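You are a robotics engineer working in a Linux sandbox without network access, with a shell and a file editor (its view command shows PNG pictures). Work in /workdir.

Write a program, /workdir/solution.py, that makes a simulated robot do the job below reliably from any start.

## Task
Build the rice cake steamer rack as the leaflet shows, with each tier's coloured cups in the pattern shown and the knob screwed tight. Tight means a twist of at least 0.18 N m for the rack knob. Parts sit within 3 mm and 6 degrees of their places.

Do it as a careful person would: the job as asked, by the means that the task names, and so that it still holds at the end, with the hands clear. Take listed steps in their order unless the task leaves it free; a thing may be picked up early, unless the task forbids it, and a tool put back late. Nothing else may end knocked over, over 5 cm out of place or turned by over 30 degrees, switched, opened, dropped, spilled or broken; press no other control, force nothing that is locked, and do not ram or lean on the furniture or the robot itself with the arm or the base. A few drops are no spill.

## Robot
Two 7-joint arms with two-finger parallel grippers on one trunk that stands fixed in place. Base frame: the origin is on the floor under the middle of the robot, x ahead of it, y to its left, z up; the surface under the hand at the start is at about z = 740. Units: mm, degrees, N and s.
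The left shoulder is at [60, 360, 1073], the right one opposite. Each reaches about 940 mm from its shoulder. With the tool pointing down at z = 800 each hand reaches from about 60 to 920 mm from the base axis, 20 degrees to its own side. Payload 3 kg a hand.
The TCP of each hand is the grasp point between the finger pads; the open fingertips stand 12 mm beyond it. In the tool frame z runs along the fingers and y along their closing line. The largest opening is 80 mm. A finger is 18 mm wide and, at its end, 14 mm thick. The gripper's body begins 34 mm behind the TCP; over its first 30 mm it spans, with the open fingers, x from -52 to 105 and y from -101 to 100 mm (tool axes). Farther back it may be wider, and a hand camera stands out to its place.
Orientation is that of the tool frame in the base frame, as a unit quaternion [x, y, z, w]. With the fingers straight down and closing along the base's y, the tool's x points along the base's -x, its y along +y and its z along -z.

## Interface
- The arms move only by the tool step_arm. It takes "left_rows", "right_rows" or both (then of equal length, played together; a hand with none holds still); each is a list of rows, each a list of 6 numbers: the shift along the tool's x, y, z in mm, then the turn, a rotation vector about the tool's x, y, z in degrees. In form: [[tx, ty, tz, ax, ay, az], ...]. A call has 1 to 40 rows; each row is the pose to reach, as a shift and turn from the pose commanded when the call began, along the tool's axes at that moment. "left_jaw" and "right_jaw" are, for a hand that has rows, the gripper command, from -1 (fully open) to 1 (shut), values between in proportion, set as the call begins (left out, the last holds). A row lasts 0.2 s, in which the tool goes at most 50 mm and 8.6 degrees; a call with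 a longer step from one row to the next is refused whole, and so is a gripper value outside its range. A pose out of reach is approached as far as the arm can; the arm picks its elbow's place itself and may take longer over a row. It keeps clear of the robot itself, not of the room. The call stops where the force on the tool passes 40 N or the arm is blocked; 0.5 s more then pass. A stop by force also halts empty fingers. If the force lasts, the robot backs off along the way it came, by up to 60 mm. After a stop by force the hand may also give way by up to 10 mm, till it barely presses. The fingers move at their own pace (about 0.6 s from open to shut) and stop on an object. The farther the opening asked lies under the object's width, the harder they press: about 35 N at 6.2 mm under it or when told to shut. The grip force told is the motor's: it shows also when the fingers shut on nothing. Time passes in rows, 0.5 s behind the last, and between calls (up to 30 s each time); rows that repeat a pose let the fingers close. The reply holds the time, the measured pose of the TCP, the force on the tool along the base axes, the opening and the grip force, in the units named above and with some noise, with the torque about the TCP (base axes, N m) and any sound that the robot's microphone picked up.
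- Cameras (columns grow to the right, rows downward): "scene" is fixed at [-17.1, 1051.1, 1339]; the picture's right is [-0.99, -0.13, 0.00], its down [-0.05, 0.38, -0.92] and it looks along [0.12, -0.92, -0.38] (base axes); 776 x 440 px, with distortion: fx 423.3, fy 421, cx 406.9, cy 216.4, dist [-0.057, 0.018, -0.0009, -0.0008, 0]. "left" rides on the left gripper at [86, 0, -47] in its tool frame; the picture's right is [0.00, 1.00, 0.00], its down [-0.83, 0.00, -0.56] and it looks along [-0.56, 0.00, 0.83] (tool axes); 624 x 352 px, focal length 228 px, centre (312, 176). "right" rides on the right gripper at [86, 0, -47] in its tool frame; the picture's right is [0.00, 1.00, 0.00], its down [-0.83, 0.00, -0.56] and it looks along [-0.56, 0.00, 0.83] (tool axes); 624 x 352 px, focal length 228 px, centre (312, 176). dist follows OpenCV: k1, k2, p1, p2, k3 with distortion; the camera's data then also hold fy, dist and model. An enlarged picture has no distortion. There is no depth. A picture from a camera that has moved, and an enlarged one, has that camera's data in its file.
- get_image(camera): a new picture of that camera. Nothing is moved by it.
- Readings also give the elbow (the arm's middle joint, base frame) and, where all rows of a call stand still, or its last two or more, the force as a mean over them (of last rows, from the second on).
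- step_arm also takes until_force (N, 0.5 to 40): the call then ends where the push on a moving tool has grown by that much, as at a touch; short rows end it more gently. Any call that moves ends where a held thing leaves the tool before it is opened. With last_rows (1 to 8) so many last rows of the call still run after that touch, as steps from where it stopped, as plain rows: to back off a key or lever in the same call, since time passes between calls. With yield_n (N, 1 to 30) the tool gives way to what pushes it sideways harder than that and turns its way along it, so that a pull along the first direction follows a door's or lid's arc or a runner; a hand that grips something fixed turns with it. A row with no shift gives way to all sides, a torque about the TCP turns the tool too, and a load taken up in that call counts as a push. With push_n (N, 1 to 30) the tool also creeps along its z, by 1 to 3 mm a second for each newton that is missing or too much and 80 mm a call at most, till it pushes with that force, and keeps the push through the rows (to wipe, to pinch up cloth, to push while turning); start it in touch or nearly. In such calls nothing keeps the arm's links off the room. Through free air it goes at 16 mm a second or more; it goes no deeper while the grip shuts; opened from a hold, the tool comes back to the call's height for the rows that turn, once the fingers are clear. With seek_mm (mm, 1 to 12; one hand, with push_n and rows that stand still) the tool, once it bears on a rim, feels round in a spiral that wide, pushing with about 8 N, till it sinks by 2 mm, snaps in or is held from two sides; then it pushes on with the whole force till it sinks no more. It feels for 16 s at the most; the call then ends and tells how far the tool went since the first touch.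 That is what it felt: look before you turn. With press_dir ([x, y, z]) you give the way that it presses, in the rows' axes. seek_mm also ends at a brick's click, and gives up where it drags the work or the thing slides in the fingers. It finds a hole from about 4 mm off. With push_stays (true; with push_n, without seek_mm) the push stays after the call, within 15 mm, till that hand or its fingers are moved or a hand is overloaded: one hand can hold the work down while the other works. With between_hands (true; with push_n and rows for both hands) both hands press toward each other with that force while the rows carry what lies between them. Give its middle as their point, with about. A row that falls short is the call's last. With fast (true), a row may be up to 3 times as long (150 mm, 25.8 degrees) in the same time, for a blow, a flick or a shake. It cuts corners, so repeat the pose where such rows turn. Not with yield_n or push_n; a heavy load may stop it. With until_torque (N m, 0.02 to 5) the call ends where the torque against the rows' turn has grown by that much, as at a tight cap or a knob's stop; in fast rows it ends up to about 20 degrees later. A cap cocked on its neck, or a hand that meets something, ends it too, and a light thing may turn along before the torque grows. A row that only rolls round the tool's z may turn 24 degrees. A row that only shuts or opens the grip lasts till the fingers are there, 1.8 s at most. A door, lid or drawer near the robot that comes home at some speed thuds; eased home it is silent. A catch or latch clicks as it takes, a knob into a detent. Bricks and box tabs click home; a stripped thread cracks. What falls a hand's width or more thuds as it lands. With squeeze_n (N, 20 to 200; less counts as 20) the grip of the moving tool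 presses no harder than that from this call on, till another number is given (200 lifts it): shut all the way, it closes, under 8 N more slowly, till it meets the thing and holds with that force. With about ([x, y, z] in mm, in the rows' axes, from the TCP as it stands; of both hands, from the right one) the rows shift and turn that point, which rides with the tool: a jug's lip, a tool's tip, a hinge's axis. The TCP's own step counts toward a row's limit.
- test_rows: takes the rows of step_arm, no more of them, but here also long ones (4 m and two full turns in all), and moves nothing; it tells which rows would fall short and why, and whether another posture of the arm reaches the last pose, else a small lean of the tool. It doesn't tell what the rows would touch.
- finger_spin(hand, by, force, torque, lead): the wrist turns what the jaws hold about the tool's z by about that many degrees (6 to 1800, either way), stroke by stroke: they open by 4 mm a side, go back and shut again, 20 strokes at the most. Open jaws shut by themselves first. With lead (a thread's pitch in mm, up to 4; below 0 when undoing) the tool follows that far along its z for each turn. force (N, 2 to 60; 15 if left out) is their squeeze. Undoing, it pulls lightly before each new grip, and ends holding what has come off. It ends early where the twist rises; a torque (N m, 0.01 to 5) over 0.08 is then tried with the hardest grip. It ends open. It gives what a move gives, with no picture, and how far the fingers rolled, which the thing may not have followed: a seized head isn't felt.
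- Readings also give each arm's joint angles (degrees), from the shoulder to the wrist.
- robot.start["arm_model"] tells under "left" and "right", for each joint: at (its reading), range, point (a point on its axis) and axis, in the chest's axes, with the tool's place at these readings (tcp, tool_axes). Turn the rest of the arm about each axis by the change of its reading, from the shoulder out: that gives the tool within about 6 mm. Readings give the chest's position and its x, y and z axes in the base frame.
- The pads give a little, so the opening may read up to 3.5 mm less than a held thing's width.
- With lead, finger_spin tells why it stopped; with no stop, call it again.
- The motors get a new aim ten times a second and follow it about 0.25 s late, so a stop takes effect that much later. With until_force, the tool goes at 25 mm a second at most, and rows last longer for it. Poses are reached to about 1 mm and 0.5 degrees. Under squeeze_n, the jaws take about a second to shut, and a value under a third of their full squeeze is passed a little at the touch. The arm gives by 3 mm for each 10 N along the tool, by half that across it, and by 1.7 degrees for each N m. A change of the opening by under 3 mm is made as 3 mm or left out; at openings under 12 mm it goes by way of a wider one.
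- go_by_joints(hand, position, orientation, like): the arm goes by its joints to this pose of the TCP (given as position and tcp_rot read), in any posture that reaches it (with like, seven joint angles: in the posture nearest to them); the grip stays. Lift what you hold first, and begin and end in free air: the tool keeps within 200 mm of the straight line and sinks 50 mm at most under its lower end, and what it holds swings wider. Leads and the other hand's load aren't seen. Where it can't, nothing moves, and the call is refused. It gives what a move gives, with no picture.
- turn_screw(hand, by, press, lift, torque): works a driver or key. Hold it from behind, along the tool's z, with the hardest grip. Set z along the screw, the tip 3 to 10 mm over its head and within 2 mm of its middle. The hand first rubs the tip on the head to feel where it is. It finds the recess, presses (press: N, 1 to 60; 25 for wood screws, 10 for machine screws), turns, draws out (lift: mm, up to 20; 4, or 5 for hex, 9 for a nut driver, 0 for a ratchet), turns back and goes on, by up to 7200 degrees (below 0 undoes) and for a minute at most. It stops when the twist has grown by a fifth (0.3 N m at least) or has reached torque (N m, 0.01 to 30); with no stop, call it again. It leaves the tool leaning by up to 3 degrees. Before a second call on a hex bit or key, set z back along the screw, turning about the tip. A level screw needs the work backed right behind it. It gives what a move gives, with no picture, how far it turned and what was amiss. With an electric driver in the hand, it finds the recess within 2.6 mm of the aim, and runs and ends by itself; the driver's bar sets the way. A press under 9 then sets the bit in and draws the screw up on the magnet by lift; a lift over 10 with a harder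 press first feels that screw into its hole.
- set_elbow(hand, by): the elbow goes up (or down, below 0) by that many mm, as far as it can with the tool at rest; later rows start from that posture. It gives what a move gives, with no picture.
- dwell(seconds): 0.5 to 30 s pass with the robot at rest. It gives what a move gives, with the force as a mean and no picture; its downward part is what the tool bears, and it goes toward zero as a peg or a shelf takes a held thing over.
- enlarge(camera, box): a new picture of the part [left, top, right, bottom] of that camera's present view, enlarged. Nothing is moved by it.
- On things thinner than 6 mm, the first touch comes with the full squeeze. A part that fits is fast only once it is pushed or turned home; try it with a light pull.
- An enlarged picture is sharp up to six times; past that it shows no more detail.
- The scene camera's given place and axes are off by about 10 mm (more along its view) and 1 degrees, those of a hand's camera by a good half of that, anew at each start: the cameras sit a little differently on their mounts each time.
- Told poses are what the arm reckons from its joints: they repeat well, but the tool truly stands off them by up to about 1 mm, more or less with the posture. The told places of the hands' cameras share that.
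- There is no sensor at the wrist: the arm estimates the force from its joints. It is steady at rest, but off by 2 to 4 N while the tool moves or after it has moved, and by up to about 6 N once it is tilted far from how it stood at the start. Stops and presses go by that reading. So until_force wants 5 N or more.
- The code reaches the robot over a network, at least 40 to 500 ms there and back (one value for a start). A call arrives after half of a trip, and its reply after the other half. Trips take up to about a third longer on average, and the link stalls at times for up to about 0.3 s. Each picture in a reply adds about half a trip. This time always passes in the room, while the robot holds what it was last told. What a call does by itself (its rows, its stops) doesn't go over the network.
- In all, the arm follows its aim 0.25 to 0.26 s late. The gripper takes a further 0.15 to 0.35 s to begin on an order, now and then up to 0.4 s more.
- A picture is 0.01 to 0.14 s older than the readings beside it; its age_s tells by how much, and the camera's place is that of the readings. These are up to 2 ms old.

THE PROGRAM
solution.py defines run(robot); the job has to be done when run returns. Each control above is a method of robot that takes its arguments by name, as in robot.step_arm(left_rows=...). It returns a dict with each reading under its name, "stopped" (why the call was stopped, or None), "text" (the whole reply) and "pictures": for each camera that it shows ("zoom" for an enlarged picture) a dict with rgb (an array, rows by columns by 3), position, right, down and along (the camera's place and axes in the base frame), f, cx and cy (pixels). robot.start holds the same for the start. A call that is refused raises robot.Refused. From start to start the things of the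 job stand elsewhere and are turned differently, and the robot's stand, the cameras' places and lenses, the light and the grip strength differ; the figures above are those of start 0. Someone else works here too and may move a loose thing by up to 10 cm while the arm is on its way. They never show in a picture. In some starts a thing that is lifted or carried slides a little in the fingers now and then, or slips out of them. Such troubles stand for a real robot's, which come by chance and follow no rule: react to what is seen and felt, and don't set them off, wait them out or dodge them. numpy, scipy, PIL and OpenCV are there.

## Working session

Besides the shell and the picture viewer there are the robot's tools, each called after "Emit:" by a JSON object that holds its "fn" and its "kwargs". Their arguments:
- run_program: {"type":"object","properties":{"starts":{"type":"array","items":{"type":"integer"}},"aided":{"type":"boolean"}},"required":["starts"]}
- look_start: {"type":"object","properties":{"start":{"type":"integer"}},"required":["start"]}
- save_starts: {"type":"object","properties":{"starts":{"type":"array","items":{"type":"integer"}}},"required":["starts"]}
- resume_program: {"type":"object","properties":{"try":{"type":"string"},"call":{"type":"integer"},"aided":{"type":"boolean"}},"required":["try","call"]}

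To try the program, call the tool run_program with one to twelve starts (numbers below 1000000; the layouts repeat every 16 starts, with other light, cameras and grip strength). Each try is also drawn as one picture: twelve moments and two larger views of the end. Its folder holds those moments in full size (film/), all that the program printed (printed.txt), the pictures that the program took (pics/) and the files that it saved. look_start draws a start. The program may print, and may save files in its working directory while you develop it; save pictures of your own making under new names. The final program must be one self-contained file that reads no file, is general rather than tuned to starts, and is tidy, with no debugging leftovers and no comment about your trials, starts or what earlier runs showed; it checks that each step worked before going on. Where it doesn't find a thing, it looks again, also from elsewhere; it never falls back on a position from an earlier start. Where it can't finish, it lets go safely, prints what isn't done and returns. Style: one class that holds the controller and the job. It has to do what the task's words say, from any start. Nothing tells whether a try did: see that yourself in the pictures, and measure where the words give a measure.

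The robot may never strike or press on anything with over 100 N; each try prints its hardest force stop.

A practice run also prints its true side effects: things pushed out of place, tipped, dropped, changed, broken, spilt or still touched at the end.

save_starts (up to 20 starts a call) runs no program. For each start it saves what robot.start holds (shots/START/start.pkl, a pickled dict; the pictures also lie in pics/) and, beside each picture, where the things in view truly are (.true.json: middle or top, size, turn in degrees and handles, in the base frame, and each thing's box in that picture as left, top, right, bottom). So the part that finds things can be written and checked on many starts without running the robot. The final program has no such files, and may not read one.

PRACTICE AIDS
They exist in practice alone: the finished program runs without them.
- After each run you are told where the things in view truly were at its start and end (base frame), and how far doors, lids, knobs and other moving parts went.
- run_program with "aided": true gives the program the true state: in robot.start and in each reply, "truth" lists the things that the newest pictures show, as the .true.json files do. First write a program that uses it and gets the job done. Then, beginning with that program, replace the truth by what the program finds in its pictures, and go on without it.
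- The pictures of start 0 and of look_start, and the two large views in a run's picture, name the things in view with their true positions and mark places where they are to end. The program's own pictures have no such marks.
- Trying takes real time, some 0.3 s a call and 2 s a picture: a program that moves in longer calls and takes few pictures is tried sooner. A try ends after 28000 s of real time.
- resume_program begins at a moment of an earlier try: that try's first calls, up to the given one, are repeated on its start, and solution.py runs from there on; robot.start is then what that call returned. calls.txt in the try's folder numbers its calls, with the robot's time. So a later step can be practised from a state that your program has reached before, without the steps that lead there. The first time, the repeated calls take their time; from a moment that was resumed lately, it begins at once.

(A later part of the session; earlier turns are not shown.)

```bash
cd /workdir && ls dev; for r in 006 007 008 009 010 011; do echo == $r; wc -l runs/${r}_start5/printed.txt; grep -c finger_spin runs/${r}_start5/solution.py; done; grep -h -i "spin\|rolled" runs/00[6-9]_start5/printed.txt runs/01[01]_start5/printed.txt | cut -c1-260 | head -14; echo; tail -32 runs/011_start5/printed.txt | cut -c1-220
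```

```text
base.py
drift.py
e1.py
e2.py
e3.py
e4.py
e5.py
e6.py
e7.py
e8.py
geo.py
undo.py
v1.py
== 006
135 runs/006_start5/printed.txt
1
== 007
27 runs/007_start5/printed.txt
1
== 008
37 runs/008_start5/printed.txt
0
== 009
28 runs/009_start5/printed.txt
0
== 010
85 runs/010_start5/printed.txt
0
== 011
93 runs/011_start5/printed.txt
0
    ['time_s: 188.3', 'right_position: [579.4, 30.9, 888.9]', 'right_ft_force: [-0.2, 2.0, 1.1]', 'right_mean force: [-0.26, 2.03, 1.2]', 'right_moment: [-0.19, -0.09, -0.06]', 'right_finger_gap: 0.0', 'right_gripper_force: 0.0', 'right_joint angles: [23.3, 31
{'stopped': 'the grip shut on nothing', 'time_s': 188.3, 'stops so far': '1, the hardest at 42 N', 'fingers rolled': 110.0, 'strokes': 2, 'pictures': {}}
    ['time_s: 231.6', 'right_position: [579.4, 27.8, 874.9]', 'right_ft_force: [0.5, 1.6, -0.9]', 'right_mean force: [0.42, 1.68, -0.8]', 'right_moment: [-0.07, 0.09, 0.07]', 'right_finger_gap: 52.5', 'right_gripper_force: 0.1', 'right_joint angles: [53.7, 32.
    ['time_s: 298.4', 'right_position: [580.1, 26.2, 871.9]', 'right_ft_force: [0.7, 1.2, -1.0]', 'right_mean force: [0.55, 1.26, -0.98]', 'right_moment: [-0.01, 0.04, 0.01]', 'right_finger_gap: 53.3', 'right_gripper_force: 0.0', 'right_joint angles: [54.2, 33
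    ['time_s: 362.9', 'right_position: [579.4, 25.4, 870.8]', 'right_ft_force: [0.1, 1.6, -0.7]', 'right_mean force: [-0.15, 1.63, -1.1]', 'right_moment: [-0.23, -0.01, 0.1]', 'right_finger_gap: 53.3', 'right_gripper_force: 0.2', 'right_joint angles: [29.2, 31
    ['time_s: 435.9', 'right_position: [578.4, 23.9, 870.2]', 'right_ft_force: [0.8, 0.6, -0.8]', 'right_mean force: [1.06, 0.62, -0.77]', 'right_moment: [-0.07, 0.1, 0.02]', 'right_finger_gap: 52.2', 'right_gripper_force: 0.1', 'right_joint angles: [51.3, 32.
    ['time_s: 501.0', 'right_position: [576.5, 23.4, 868.9]', 'right_ft_force: [0.1, 0.8, -0.6]', 'right_mean force: [-0.13, 1.62, -1.42]', 'right_moment: [-0.01, 0.0, 0.04]', 'right_finger_gap: 53.3', 'right_gripper_force: 0.1', 'right_joint angles: [29.0, 31

t2 273.6 [583.4, 30.5, 869.3] yaw -0.3 F [-7.5, -3.7, 26.7] Mz 0.51 34.0  
     knob ([581.0, 31.0, 861.0], 155.0) base ([581.0, 31.0, 800.0], -85.0) tier 35.0
t2 275.2 [583.6, 30.5, 868.9] yaw -2.1 F [-8.0, -3.7, 27.5] Mz 0.54 34.0  
t2 276.6 [583.8, 30.5, 868.6] yaw -4.0 F [-4.4, -2.2, 24.5] Mz 0.55 34.0  
     knob ([582.0, 31.0, 861.0], 155.0) base ([582.0, 31.0, 800.0], -85.0) tier 35.0
t2 278.2 [584.0, 30.4, 868.2] yaw -6.0 F [-4.0, -2.7, 24.1] Mz 0.53 34.0  
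t2 279.7 [584.1, 30.3, 867.6] yaw -8.4 F [-2.2, -4.6, 21.7] Mz 0.47 34.0  
     knob ([582.0, 31.0, 861.0], 154.0) base ([582.0, 31.0, 800.0], -85.0) tier 35.0
t2 281.3 [584.3, 30.2, 867.2] yaw -10.3 F [-2.4, -4.9, 22.4] Mz 0.44 34.0  
t2 282.7 [584.8, 30.2, 866.8] yaw -12.3 F [-2.8, -4.8, 21.8] Mz 0.54 34.0  
     knob ([582.0, 31.0, 861.0], 153.0) base ([582.0, 31.0, 800.0], -85.0) tier 34.0
u2 284.3 [584.8, 30.3, 866.7] yaw -11.5 F [-3.5, -4.4, 21.5] Mz -0.26 34.0  
u2 285.7 [584.8, 30.4, 866.7] yaw -9.8 F [-2.5, -4.1, 20.1] Mz -0.08 34.0  
     knob ([582.0, 31.0, 861.0], 156.0) base ([582.0, 31.0, 800.0], -85.0) tier 35.0
u2 287.4 [584.8, 30.5, 866.6] yaw -7.3 F [-2.9, -2.9, 20.4] Mz -0.03 34.0  
u2 288.8 [584.8, 30.6, 866.6] yaw -5.3 F [-3.4, -3.0, 21.5] Mz -0.03 34.0  
     knob ([582.0, 31.0, 861.0], 160.0) base ([582.0, 31.0, 800.0], -85.0) tier 35.0
u2 290.4 [584.8, 30.7, 866.5] yaw -3.6 F [-1.3, -3.3, 19.9] Mz 0.0 34.0  
u2 291.8 [584.6, 30.9, 866.7] yaw -1.4 F [1.1, -1.7, 19.4] Mz 0.05 34.0  
     knob ([582.0, 31.0, 861.0], 164.0) base ([582.0, 31.0, 800.0], -85.0) tier 35.0
u2 293.4 [584.6, 31.0, 866.7] yaw 0.7 F [1.2, -1.3, 19.7] Mz 0.03 34.0  
u2 294.8 [584.6, 31.1, 866.7] yaw 2.7 F [0.0, 0.2, 19.5] Mz -0.08 34.0  
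     knob ([582.0, 31.0, 861.0], 168.0) base ([582.0, 31.0, 800.0], -85.0) tier 35.0
u2 296.4 [584.6, 31.2, 866.7] yaw 5.0 F [0.7, 0.5, 19.1] Mz -0.05 34.0  
u2 297.9 [584.6, 31.3, 866.7] yaw 6.8 F [0.9, -0.6, 19.1] Mz -0.05 34.0  
     knob ([582.0, 31.0, 861.0], 172.0) base ([582.0, 31.0, 800.0], -85.0) tier 35.0
u2 299.5 [584.5, 31.4, 866.7] yaw 8.8 F [1.1, 0.0, 18.8] Mz -0.05 34.0  
u2 300.9 [584.5, 31.3, 866.5] yaw 10.6 F [-0.1, -0.1, 18.9] Mz 0.01 34.0  
     knob ([582.0, 31.0, 861.0], 176.0) base ([582.0, 31.0, 800.0], -85.0) tier 35.0
u2 302.5 [584.5, 31.4, 866.4] yaw 13.1 F [-0.9, -0.4, 18.0] Mz -0.01 34.0  
u2 303.9 [584.5, 31.5, 866.4] yaw 14.9 F [0.1, 0.3, 18.8] Mz -0.01 34.0  
     knob ([582.0, 31.0, 861.0], -180.0) base ([582.0, 31.0, 800.0], -85.0) tier 35.0
```

```bash
cd /workdir && sed -n 1,62p runs/011_start5/printed.txt | awk '/^ +knob/{printf "   K%s B%s T%s\n",$5,$10,$12; next}{printf "\n%s %s z%s yaw %s Fz%s Mz %s",$1,$2,$5,$7,$11,$13}' | grep -v '^$' | cut -c1-110; echo; tail -45 dev/e8.py | cut -c1-200; sed -n 1,27p runs/007_start5/printed.txt | grep -v "time_s: " | cut -c1-230
```

```text
move right z876.] yaw [579.5, Fz2.1, Mz 34.0   K-179.0) B-89.0) T30.0
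press 163.4 z878.7] yaw 190.4 Fz20.4] Mz 0.2
turn 166.5 z877.8] yaw -59.6 Fz19.3] Mz 0.17
relax 167.3 z877.9] yaw -59.7 Fz1.7] Mz 0.13
open 168.3 z878.8] yaw -59.7 Fz1.1] Mz 0.07
back 171.8 z878.5] yaw 189.9 Fz-0.4] Mz 0.05
shut 173.5 z878.5] yaw 189.9 Fz-0.4] Mz 0.06
press 174.5 z878.4] yaw 189.9 Fz18.8] Mz 0.06
turn 177.5 z877.1] yaw -59.8 Fz16.9] Mz 0.0
relax 178.4 z877.4] yaw -59.8 Fz0.8] Mz 0.0
open 179.4 z878.2] yaw -59.8 Fz0.4] Mz -0.05
back 182.8 z877.4] yaw 189.9 Fz-0.8] Mz 0.02
shut 184.6 z877.3] yaw 189.9 Fz-0.8] Mz -0.01
press 185.6 z877.2] yaw 189.8 Fz18.5] Mz -0.01
turn 189.4 z875.8] yaw -60.3 Fz17.8] Mz 0.04
relax 190.2 z876.2] yaw -60.2 Fz0.3] Mz 0.03
open 191.8 z876.9] yaw -60.2 Fz-0.4] Mz 0.05
back 195.2 z876.2] yaw 189.9 Fz-0.4] Mz -0.02
shut 196.9 z876.6] yaw 189.8 Fz-0.5] Mz -0.01
press 198.0 z876.5] yaw 189.8 Fz18.4] Mz -0.03
turn 202.4 z875.4] yaw -60.1 Fz17.2] Mz 0.13
relax 203.2 z875.5] yaw -60.1 Fz0.5] Mz 0.08
open 204.8 z876.5] yaw -60.1 Fz-0.3] Mz 0.06
back 208.2 z875.4] yaw 190.1 Fz0.0] Mz 0.09
shut 209.4 z875.4] yaw 190.0 Fz-0.2] Mz 0.07
press 210.5 z875.3] yaw 190.0 Fz19.1] Mz 0.04
turn 213.5 z874.3] yaw -60.0 Fz16.9] Mz -0.05
relax 214.4 z874.3] yaw -60.0 Fz1.1] Mz -0.05
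open 216.0 z875.3] yaw -59.9 Fz-1.0] Mz -0.09
back 219.4 z874.5] yaw 190.1 Fz0.4] Mz 0.03
shut 221.1 z874.5] yaw 190.1 Fz0.5] Mz 0.05
press 222.2 z874.5] yaw 190.1 Fz19.6] Mz 0.04
turn 225.2 z873.5] yaw -60.0 Fz18.7] Mz -0.02
relax 226.0 z873.5] yaw -60.2 Fz0.1] Mz -0.03
open 227.5 z874.7] yaw -60.2 Fz-1.1] Mz -0.06
back 231.0 z873.0] yaw 190.2 Fz-1.3] Mz -0.03
shut 232.7 z873.3] yaw 190.1 Fz-1.2] Mz -0.03
press 233.7 z873.2] yaw 190.1 Fz17.7] Mz -0.03
turn 238.0 z872.0] yaw -59.8 Fz18.1] Mz -0.05
relax 238.8 z872.3] yaw -59.8 Fz0.3] Mz -0.02
open 239.8 z873.2] yaw -59.8 Fz-0.3] Mz -0.06
back 243.2 z872.2] yaw 190.1 Fz-0.1] Mz 0.08
shut 245.0 z872.4] yaw 190.0 Fz0.1] Mz 0.07
press 246.0 z872.4] yaw 190.0 Fz19.3] Mz 0.06
turn 250.8 z871.6] yaw -59.7 Fz19.3] Mz 0.05   K-18.0) B-90.0) T30.0
relax 251.9 z871.6] yaw -59.9 Fz0.8] Mz 0.03
open 252.9 z872.7] yaw -59.9 Fz-0.3] Mz -0.01
back 256.5 z871.5] yaw 190.0 Fz0.1] Mz -0.04
shut 258.2 z871.6] yaw 190.0 Fz-0.1] Mz -0.07
press 259.2 z871.6] yaw 190.0 Fz18.9] Mz -0.05
turn 264.5 z871.0] yaw 3.8 Fz0.5] Mz 0.17   K156.0) B-85.0) T34.0
rest 265.9 z871.0] yaw 3.7 Fz-0.2] Mz 0.1
press 267.1 z870.8] yaw 3.7 Fz21.7] Mz 0.09
conf 268.1 z870.6] yaw 3.1 Fz-0.2] Mz -0.01   K156.0) B-85.0) T35.0
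rest 269.5 z870.6] yaw 3.1 Fz-0.4] Mz 0.04
press 270.7 z870.5] yaw 3.1 Fz29.0] Mz 0.14
t2 272.2 z870.1] yaw 1.9 Fz28.3] Mz 0.45
t2 273.6 z869.3] yaw -0.3 Fz26.7] Mz 0.51

    def st(tag, **kw):
        r = c.note(robot.step_arm(**kw))
        print(tag, r['time_s'], r['right_position'], 'yaw %.1f' % split(h, *c.pose(h))[6], 'F', r['right_ft_force'], 'Mz', r['right_moment'][2], r['right_finger_gap'], (r['stopped'] or '')[:70], [l fo
        return r
    def roll(a, per=22.5, z=0): 
        n = int(np.ceil(abs(a) / per)); return [[0, 0, z, 0, 0, a * (i + 1) / n] for i in range(n)]
    def state():
        c.pic(h); print('     knob', get('knob'), 'base', get('base'), 'tier', get('tier')[1])
    Z = [[0] * 6]
    c.move(h, [450, -200, 1000], DOWN); c.pic(h)
    G = np.array(get('knob')[0]) + [0, 0, 11]; R = rz(60) @ DOWN
    c.move(h, [G[0], G[1], 950], R, jaw=-0.3); c.move(h, G + [0, 0, 90], R); r = c.move(h, G, R, until_force=8, hold=1)
    if r['stopped']: return
    c.move(h, G, R, jaw=1, squeeze_n=200, hold=3)
    c.move(h, [G[0], G[1], 950], R); c.pic(h)
    B = get('base')[0]
    P = np.array([B[0], B[1], 860 + 26 + 5]); R = rz(190) @ DOWN
    c.move(h, [P[0], P[1], 950], R); c.move(h, P, R, hold=2); c.move(h, (P + c.pose(h)[0]) / 2, R, hold=1)
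    r = c.move(h, P - [0, 0, 15], R, until_force=5, hold=2); state()
    z = c.pose(h)[0][2]; xy = c.pose(h)[0][:2]
    def regrip(z):
        st('open', right_rows=[[0, 0, -1, 0, 0, 0]] * 2, right_jaw=-0.2)
        c.move(h, np.r_[xy, z], R, turn=8.5, hold=1) if False else None
        p0, R0 = c.pose(h); d = R0.T @ (np.r_[xy, z] - p0); a = 190 - split(h, p0, R0)[6]
        st('back', right_rows=roll(-a) + [[*map(float, d), 0, 0, -a]] * 2)
        st('shut', right_rows=Z, right_jaw=1)
    for i in range(12):
        rows = [[0, 0, 5, 0, 0, 0], [0, 0, 10, 0, 0, 0]]
        st('press', right_rows=rows)
        r = st('turn', right_rows=roll(250, 22.5 if i < 7 else 12), until_torque=0.35); z -= 250 / 360 * 1.25
        if i > 6 or r['stopped']: state()
        if r['stopped']: break
        st('relax', right_rows=[[0, 0, -9, 0, 0, 0]])
        regrip(z)
    st('rest', right_rows=Z * 3)
    st('press', right_rows=[[0, 0, 5, 0, 0, 0], [0, 0, 11, 0, 0, 0], [0, 0, 11, 0, 0, 0]])
    r = st('conf', right_rows=roll(15, 2), until_torque=0.35); state()
    st('rest', right_rows=Z * 3)
    st('press', right_rows=[[0, 0, 5, 0, 0, 0], [0, 0, 15, 0, 0, 0], [0, 0, 15, 0, 0, 0]])
    for i in range(8):
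        st('t2', right_rows=roll(2, 1) + roll(2, 1)[-1:] * 2)
        if i % 2: state()
    for i in range(14):
        st('u2', right_rows=roll(-2, 1) + roll(-2, 1)[-1:] * 2)
        if i % 2: state()
move right [ 450 -200 1000] -> [450.2, -199.9, 999.4] [-0.7, 1.5, 0.6] 47.7 [ 24 -16  -2 147  -1  49  23] None 
move right [ 566. -116.  950.] -> [565.5, -115.5, 950.9] [-0.2, 0.1, -0.2] 51.8 [ 26  11  -1 123   1  46 -35] None 
move right [ 566. -116.  856.] -> [567.1, -116.0, 855.5] [-0.1, 2.2, 0.5] 51.8 [ 26  22  -1 125   0  34 -34] None 
move right [ 566.6 -116.   855.8] -> [567.1, -116.0, 855.7] [-0.1, 2.2, 0.6] 51.8 [ 26  22  -1 125   0  34 -34] None 
move right [ 566.6 -116.   855.8] -> [565.8, -115.6, 857.1] [0.3, 1.8, -0.2] 51.8 [ 26  22   0 125   1  34 -35] None 
move right [ 566. -116.  766.] -> [566.0, -116.2, 765.6] [1.7, 1.5, 1.6] 51.8 [ 27  34  -1 123   2  24 -36] None 
move right [ 566. -116.  766.] -> [565.9, -116.2, 765.9] [1.0, 1.3, 0.1] 34.0 [ 27  34  -1 123   2  24 -36] None 
move right [ 566. -116.  950.] -> [567.1, -114.7, 948.9] [-0.1, 1.9, 0.6] 34.0 [ 27  12  -1 123   0  46 -35] None 
([567.0, -114.0, 939.0], 55.0, 0)
move right [579.  29. 950.] -> [579.6, 29.3, 949.5] [0.3, -0.3, -1.6] 34.0 [ 44  25  -9 103   4  52  54] None 
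move right [579.  29. 891.] -> [578.3, 27.8, 891.6] [0.3, 0.6, 0.2] 34.0 [ 44  30  -8 105   5  46  54] None 
move right [578.6  28.4 891.3] -> [578.7, 28.5, 892.1] [0.3, 0.3, 0.2] 34.0 [ 44  30  -8 105   5  46  54] None 
move right [578.8  28.8 891.6] -> [578.8, 28.4, 891.1] [0.3, 0.4, 0.6] 34.0 [ 44  30  -8 105   5  46  54] None 
([579.0, 28.0, 880.0], -25.0, 0) ([579.0, 29.0, 800.0], -89.0, 0)
move right [579.  29. 876.] -> [578.7, 29.6, 879.2] [1.1, 0.5, 1.7] 34.0 [ 44  31  -8 105   6  45  53] stopped in row 2 (right hand): the force on the tool changed by as much as was asked; the commanded pose now lies on the row's 
([579.0, 29.0, 868.0], -25.0, 0) ([579.0, 29.0, 800.0], -89.0, 0)
([579.0, 28.0, 865.0], 85.0, 0) ([579.0, 28.0, 800.0], -90.0, 0) ([579.0, 28.0, 827.0], 29.0, 0)
([580.0, 26.0, 862.0], -96.0, 0) ([580.0, 26.0, 800.0], -91.0, 0) ([580.0, 26.0, 827.0], 28.0, 0)
([579.0, 25.0, 861.0], 40.0, 0) ([579.0, 25.0, 800.0], -2.0, 0) ([580.0, 25.0, 827.0], 117.0, 0)
([578.0, 26.0, 861.0], -63.0, 0) ([578.0, 26.0, 800.0], -102.0, 0) ([578.0, 26.0, 827.0], 17.0, 0)
([575.0, 22.0, 861.0], 77.0, 0) ([575.0, 22.0, 800.0], 35.0, 0) ([575.0, 22.0, 827.0], 154.0, 0)
move right [579.  29. 980.] -> [578.3, 29.0, 980.0] [0.3, 1.3, -0.6] 79.9 [ 36  22   1 102   0  55  58] None 
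```

```bash
cd /workdir; ls; wc -l src/*.py; cat mk.sh; cat src/a_geometry.py
```

```text
dev
mk.sh
pics
runs
shots
solution.py
src
start0
tmp
  240 src/a_geometry.py
  464 src/b_vision.py
  643 src/c_builder.py
   86 src/w_dev.py
 1433 total
#!/bin/bash
cd /workdir
cat src/a_geometry.py src/b_vision.py src/c_builder.py > tmp/core.py
cat tmp/core.py "$@" > solution.py
python -c "import ast;ast.parse(open('solution.py').read())" && wc solution.py
"""Builds the rice cake steamer rack: lower cups, spacer, tier, upper cups, knob.

Lengths are in mm and angles in degrees. A pose is a place p and a rotation matrix R;
a part's p is its middle and its z is its axis. A hold is a part's pose in the tool frame.
"""
from types import SimpleNamespace as Record

import cv2
import numpy as np
from scipy import ndimage
from scipy.optimize import least_squares
from scipy.spatial import cKDTree
from scipy.spatial.transform import Rotation

UP = np.array([0.0, 0.0, 1.0])
LEVEL = np.eye(3)
DOWN = np.diag([-1.0, 1.0, -1.0])

# The room.
TABLE = 740.0
BOARD = 8.0                                 # a thing may stand on a board this thick
WORK_AREA = (200, 960, -620, 700)           # x from, x to, y from, y to
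LEAFLET_WIDTH, LEAFLET_HEIGHT = 420.0, 265.0

# The rack. Heights are above the top of the base plate.
BASE_HEIGHT, TIER_RISE, ROD_TOP = 15.0, 56.0, 105.0
RING_CIRCLE = 64.0
TIER_MIDDLE = 16.0                          # above the top of the tier's own plate
THREAD = 7.0                                # the knob sinks this far while it is screwed on
LOWER_PATTERN = ('pink', 'green') * 3       # by ring, counterclockwise from the one on the right
UPPER_PATTERN = ('yellow', 'yellow', 'purple') * 2
HUES = {'pink': (15, 0.56), 'purple': (61, 0.68), 'green': (229, 0.75), 'yellow': (285, 0.9)}
HOLES = np.array([[r * np.cos(a), r * np.sin(a), 0.0]
                  for r, aside in ((26, 0), (38, 0), (74.1, 0), (85.5, 4.7), (85.5, -4.7))
                  for a in np.radians(np.arange(30, 360, 60) + aside)])

# Shapes are stacks of cones ((height, radius), (height, radius)) from the foot up.
# grip is the TCP's height above the middle; width, open and release are gaps between the fingers.
KINDS = {
    'cup': Record(length=28.0, cones=(((0, 16.6), (26.4, 22.9)), ((26.4, 24.75), (28, 24.75))),
                  grip=14, width=45.5, open=64, release=54, squeeze=20),
    'spacer': Record(length=52.0, cones=(((0, 10.85), (52, 10.85)),),
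                     grip=18, width=21, open=44, release=36, squeeze=200),
    'tier': Record(length=38.0, cones=(((0, 95.0), (11, 95.0)), ((11, 11.5), (38, 11.5))),
                   grip=11, width=23, open=46, release=36, squeeze=200),
    'knob': Record(length=30.0, cones=(((0, 10.7), (18.4, 10.7)), ((18.4, 16.9), (29, 16.9))),
                   grip=11, width=34, open=56, release=48, squeeze=200),
    'base': Record(length=120.0, cones=(((0, 95.0), (23, 95.0)), ((23, 4.0), (120, 4.0))))}
CUP_SQUASH = np.diag([0.995, 0.955, 0.975])  # how a gripped cup shrinks along the tool's axes

# The robot.
SIDES = {'left': 1, 'right': -1}
SHOULDERS = {hand: np.array([60.0, 360.0 * side, 1073.0]) for hand, side in SIDES.items()}
WRIST, WRIST_OFFSET = 207.0, 88.0
PARKED_JOINTS = [-30, -25, 0, 145, 0, 60, -30]
UNCALIBRATED = Record(mount=np.zeros(6), cast=np.ones(3, np.float32))
CAMERA, CAMERA_ELEVATION = np.array([86.0, 0.0, -47.0]), 55.9
FINGER_BOXES = np.array([[(-9, 0, -6), (9, 15, 12)], [(-11.5, 7, -35), (11.5, 28, -5)]])
BODY_BOXES = np.array([[(-36, 0, -110), (36, 109, -29)], [(-57, 0, -93), (-23, 23, -40)],
                       [(67, 0, -89), (113, 19, -39)], [(23, 0, -105), (85, 19, -61)],
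                       [(-55, 0, -265), (55, 55, -100)]])

# The way of working.
SURVEY_EYES = ((380, 410), (630, 390), (600, 120), (390, 120))      # y is mirrored for the right hand
CALIBRATION_LOOKS = ((0, 68, 320), (70, 66, 260), (0, 42, 270), (-70, 66, 260))    # bearing, elevation, distance
INSPECTION_LOOKS = ((35, 72, 260), (-35, 60, 250))
PITCHES = (0, -8, 8, -16, 16, -25, 25, -35, 35, -45, 45, -55, 55, 70)
SPINS = np.arange(0.0, 360.0, 10.0)
SPACER_SLIDE = 32.0                         # the rod's top meets the palm if the spacer is taken any lower
STROKE = 240.0
SETBACKS, SETBACKS_IN_A_ROW = 30, 8


# ---------------------------------------------------------------- geometry

def unit(v):
    return v / np.maximum(np.linalg.norm(v, axis=-1, keepdims=True), 1e-9)


def apart(a, b):
    """Distance in plan."""
    return np.linalg.norm(a[..., :2] - b[..., :2], axis=-1)


def turned(vector):
    return Rotation.from_rotvec(vector, degrees=True).as_matrix()


def rotation_vector(R):
    return Rotation.from_matrix(R).as_rotvec(degrees=True)


def angle_between(Ra, Rb):
    return np.degrees(np.arccos(np.clip(((Ra * Rb).sum((-1, -2)) - 1) / 2, -1, 1)))


def rz(angle):
    return turned(np.multiply.outer(angle, UP))


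def ry(angle):
    return turned([0, angle, 0])


def heading(v):
    return np.degrees(np.arctan2(v[..., 1], v[..., 0]))


def yaw_of(R):
    return np.degrees(np.arctan2(R[..., 1, 0] - R[..., 0, 1], R[..., 0, 0] + R[..., 1, 1]))


def tilt_of(R):
    return np.degrees(np.arccos(np.clip(R[..., 2, 2], -1, 1)))


def wrap(angle, period=360):
    return (angle + period / 2) % period - period / 2


def circle(radius, count):
    angles = np.arange(count) * 2 * np.pi / count
    return radius * np.c_[np.cos(angles), np.sin(angles), np.zeros(count)]


def changed(record, **fields):
    return Record(**{**vars(record), **fields})


def surface_of(shape):
    """Points on the sides and tops of a shape, about its middle."""
    rounds = []
    for low, high in shape.cones:
        rounds += list(np.linspace(low, high, int((high[0] - low[0]) / 12) + 2))
        rounds += [(high[0], r) for r in np.arange(high[1] - 12, 0, -12)]
    return np.vstack([circle(r, int(r * (1.2 if r < 30 else 0.6)) + 2) + (z - shape.length / 2) * UP for z, r in rounds])


SURFACES = {kind: surface_of(shape) for kind, shape in KINDS.items()}


def points_of(part):
    return part.p + SURFACES[part.kind] @ part.R.T


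def foot_of(part):
    return part.p - part.R[:, 2] * KINDS[part.kind].length / 2


# ---------------------------------------------------------------- the arm

def middle_yaw(hand, azimuth):
    """Yaw of the tool at the middle of the wrist's range."""
    return azimuth - 45 * SIDES[hand]


def posture(hand, p, R):
    """Wrist radius and azimuth about the shoulder, TCP height, lean (x, y), and twist from the middle yaw."""
    wrist = p - WRIST * R[..., 2] - SHOULDERS[hand]
    yaw, azimuth = yaw_of(R @ DOWN), heading(wrist)
    lean = rotation_vector(rz(-yaw) @ R @ DOWN)
    return np.stack([np.hypot(wrist[..., 0], wrist[..., 1]), azimuth, p[..., 2], lean[..., 0], lean[..., 1],
                     wrap(yaw - middle_yaw(hand, azimuth))], axis=-1)


def poses_of(hand, postures):
    radius, azimuth, height, lean_x, lean_y, twist = postures.T
    R = rz(twist + middle_yaw(hand, azimuth)) @ turned(np.c_[lean_x, lean_y, 0 * twist]) @ DOWN
    p = SHOULDERS[hand] + radius[:, None] * rz(azimuth)[..., 0] + WRIST * R[..., 2]
    return np.c_[p[:, :2], height], R


def reach(hand, p, R):
    """Distance from the shoulder to the end of the forearm."""
    z = R[..., 2]
    wrist = p - WRIST * z - SHOULDERS[hand]
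    back = -wrist * [1, 1, 0]
    return np.linalg.norm(wrist + WRIST_OFFSET * unit(back - z * (back * z).sum(-1, keepdims=True)), axis=-1)


def swing(hand, a, b):
    """Poses between two postures."""
    return poses_of(hand, np.linspace(a, b, 400))


def line(hand, start, end):
    """Poses between two poses, with the TCP on a straight line."""
    return np.linspace(start[0], end[0], 400), swing(hand, posture(hand, *start), posture(hand, *end))[1]


def paced(p, R, step):
    """Evenly spaced poses along a path, a row apart, with the last one twice so that the arm gets there."""
    effort = np.cumsum(np.maximum(np.linalg.norm(np.diff(p, axis=0), axis=1) / step, angle_between(R[1:], R[:-1]) / 7.2))
    marks = np.linspace(0, effort[-1], int(effort[-1]) + 2)[1:-1]
    return [(p[k], R[k]) for k in [*np.searchsorted(effort, marks), -1, -1]]


def hand_boxes(gap, held=None):
    """Boxes round the half of the hand at positive y, and round what it holds."""
    boxes = [*(FINGER_BOXES + [0, gap / 2, 0]), *BODY_BOXES]
    if held is not None:
        points = points_of(held)
        boxes.append([points.min(0) * [1, 0, 1], points.max(0)])
    return np.array(boxes)


def depth_below(R, boxes):
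    """How far the boxes reach below the TCP."""
    middle, half, up = boxes.mean(1), np.ptp(boxes, axis=1) / 2, R[..., 2, :]
    return (np.abs(up) @ (half + middle * [0, 1, 0]).T - up @ (middle * [1, 0, 1]).T).max(-1)


def clearance(p, R, boxes, points):
    """For each pose, the distance from the boxes to the nearest point, up to 20 mm."""
    local = (points - p[:, None]) @ R
    local[..., 1] = np.abs(local[..., 1])
    near = ((local > boxes.min((0, 1)) - 20) & (local < boxes.max((0, 1)) + 20)).all(2)
    local = local[near][:, None]
    outside = np.maximum(np.maximum(boxes[:, 0] - local, local - boxes[:, 1]), 0)
    least = np.full(len(p), 20.0)
    np.minimum.at(least, np.nonzero(near)[0], np.linalg.norm(outside, axis=2).min(1))
    return least


def holds_of(kind):
    """Ways to hold a part across its axis: with the fingers pitched against that axis, or a little off its middle."""
    holds = []
    for pitch in PITCHES[:7] if kind == 'tier' else PITCHES:
        R = (ry(pitch) @ DOWN).T
        by_the_tips = kind == 'spacer' and abs(pitch) > 40
        holds.append(Record(p=-12 * R[:, 2] + [0, 0, 7] if by_the_tips else -KINDS[kind].grip * R[:, 2], R=R, cost=0))
    return holds + [changed(holds[0], p=holds[0].p + [x, 0, 0], cost=1) for x in (-3.5, 3.5) if kind == 'cup']


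def look_pose(target, yaw, elevation, distance):
    """Pose of the tool whose camera looks at the target."""
    R = rz(yaw) @ ry(elevation - CAMERA_ELEVATION) @ DOWN
    return target - distance * (rz(yaw) @ ry(elevation))[:, 0] - R @ CAMERA, R
```

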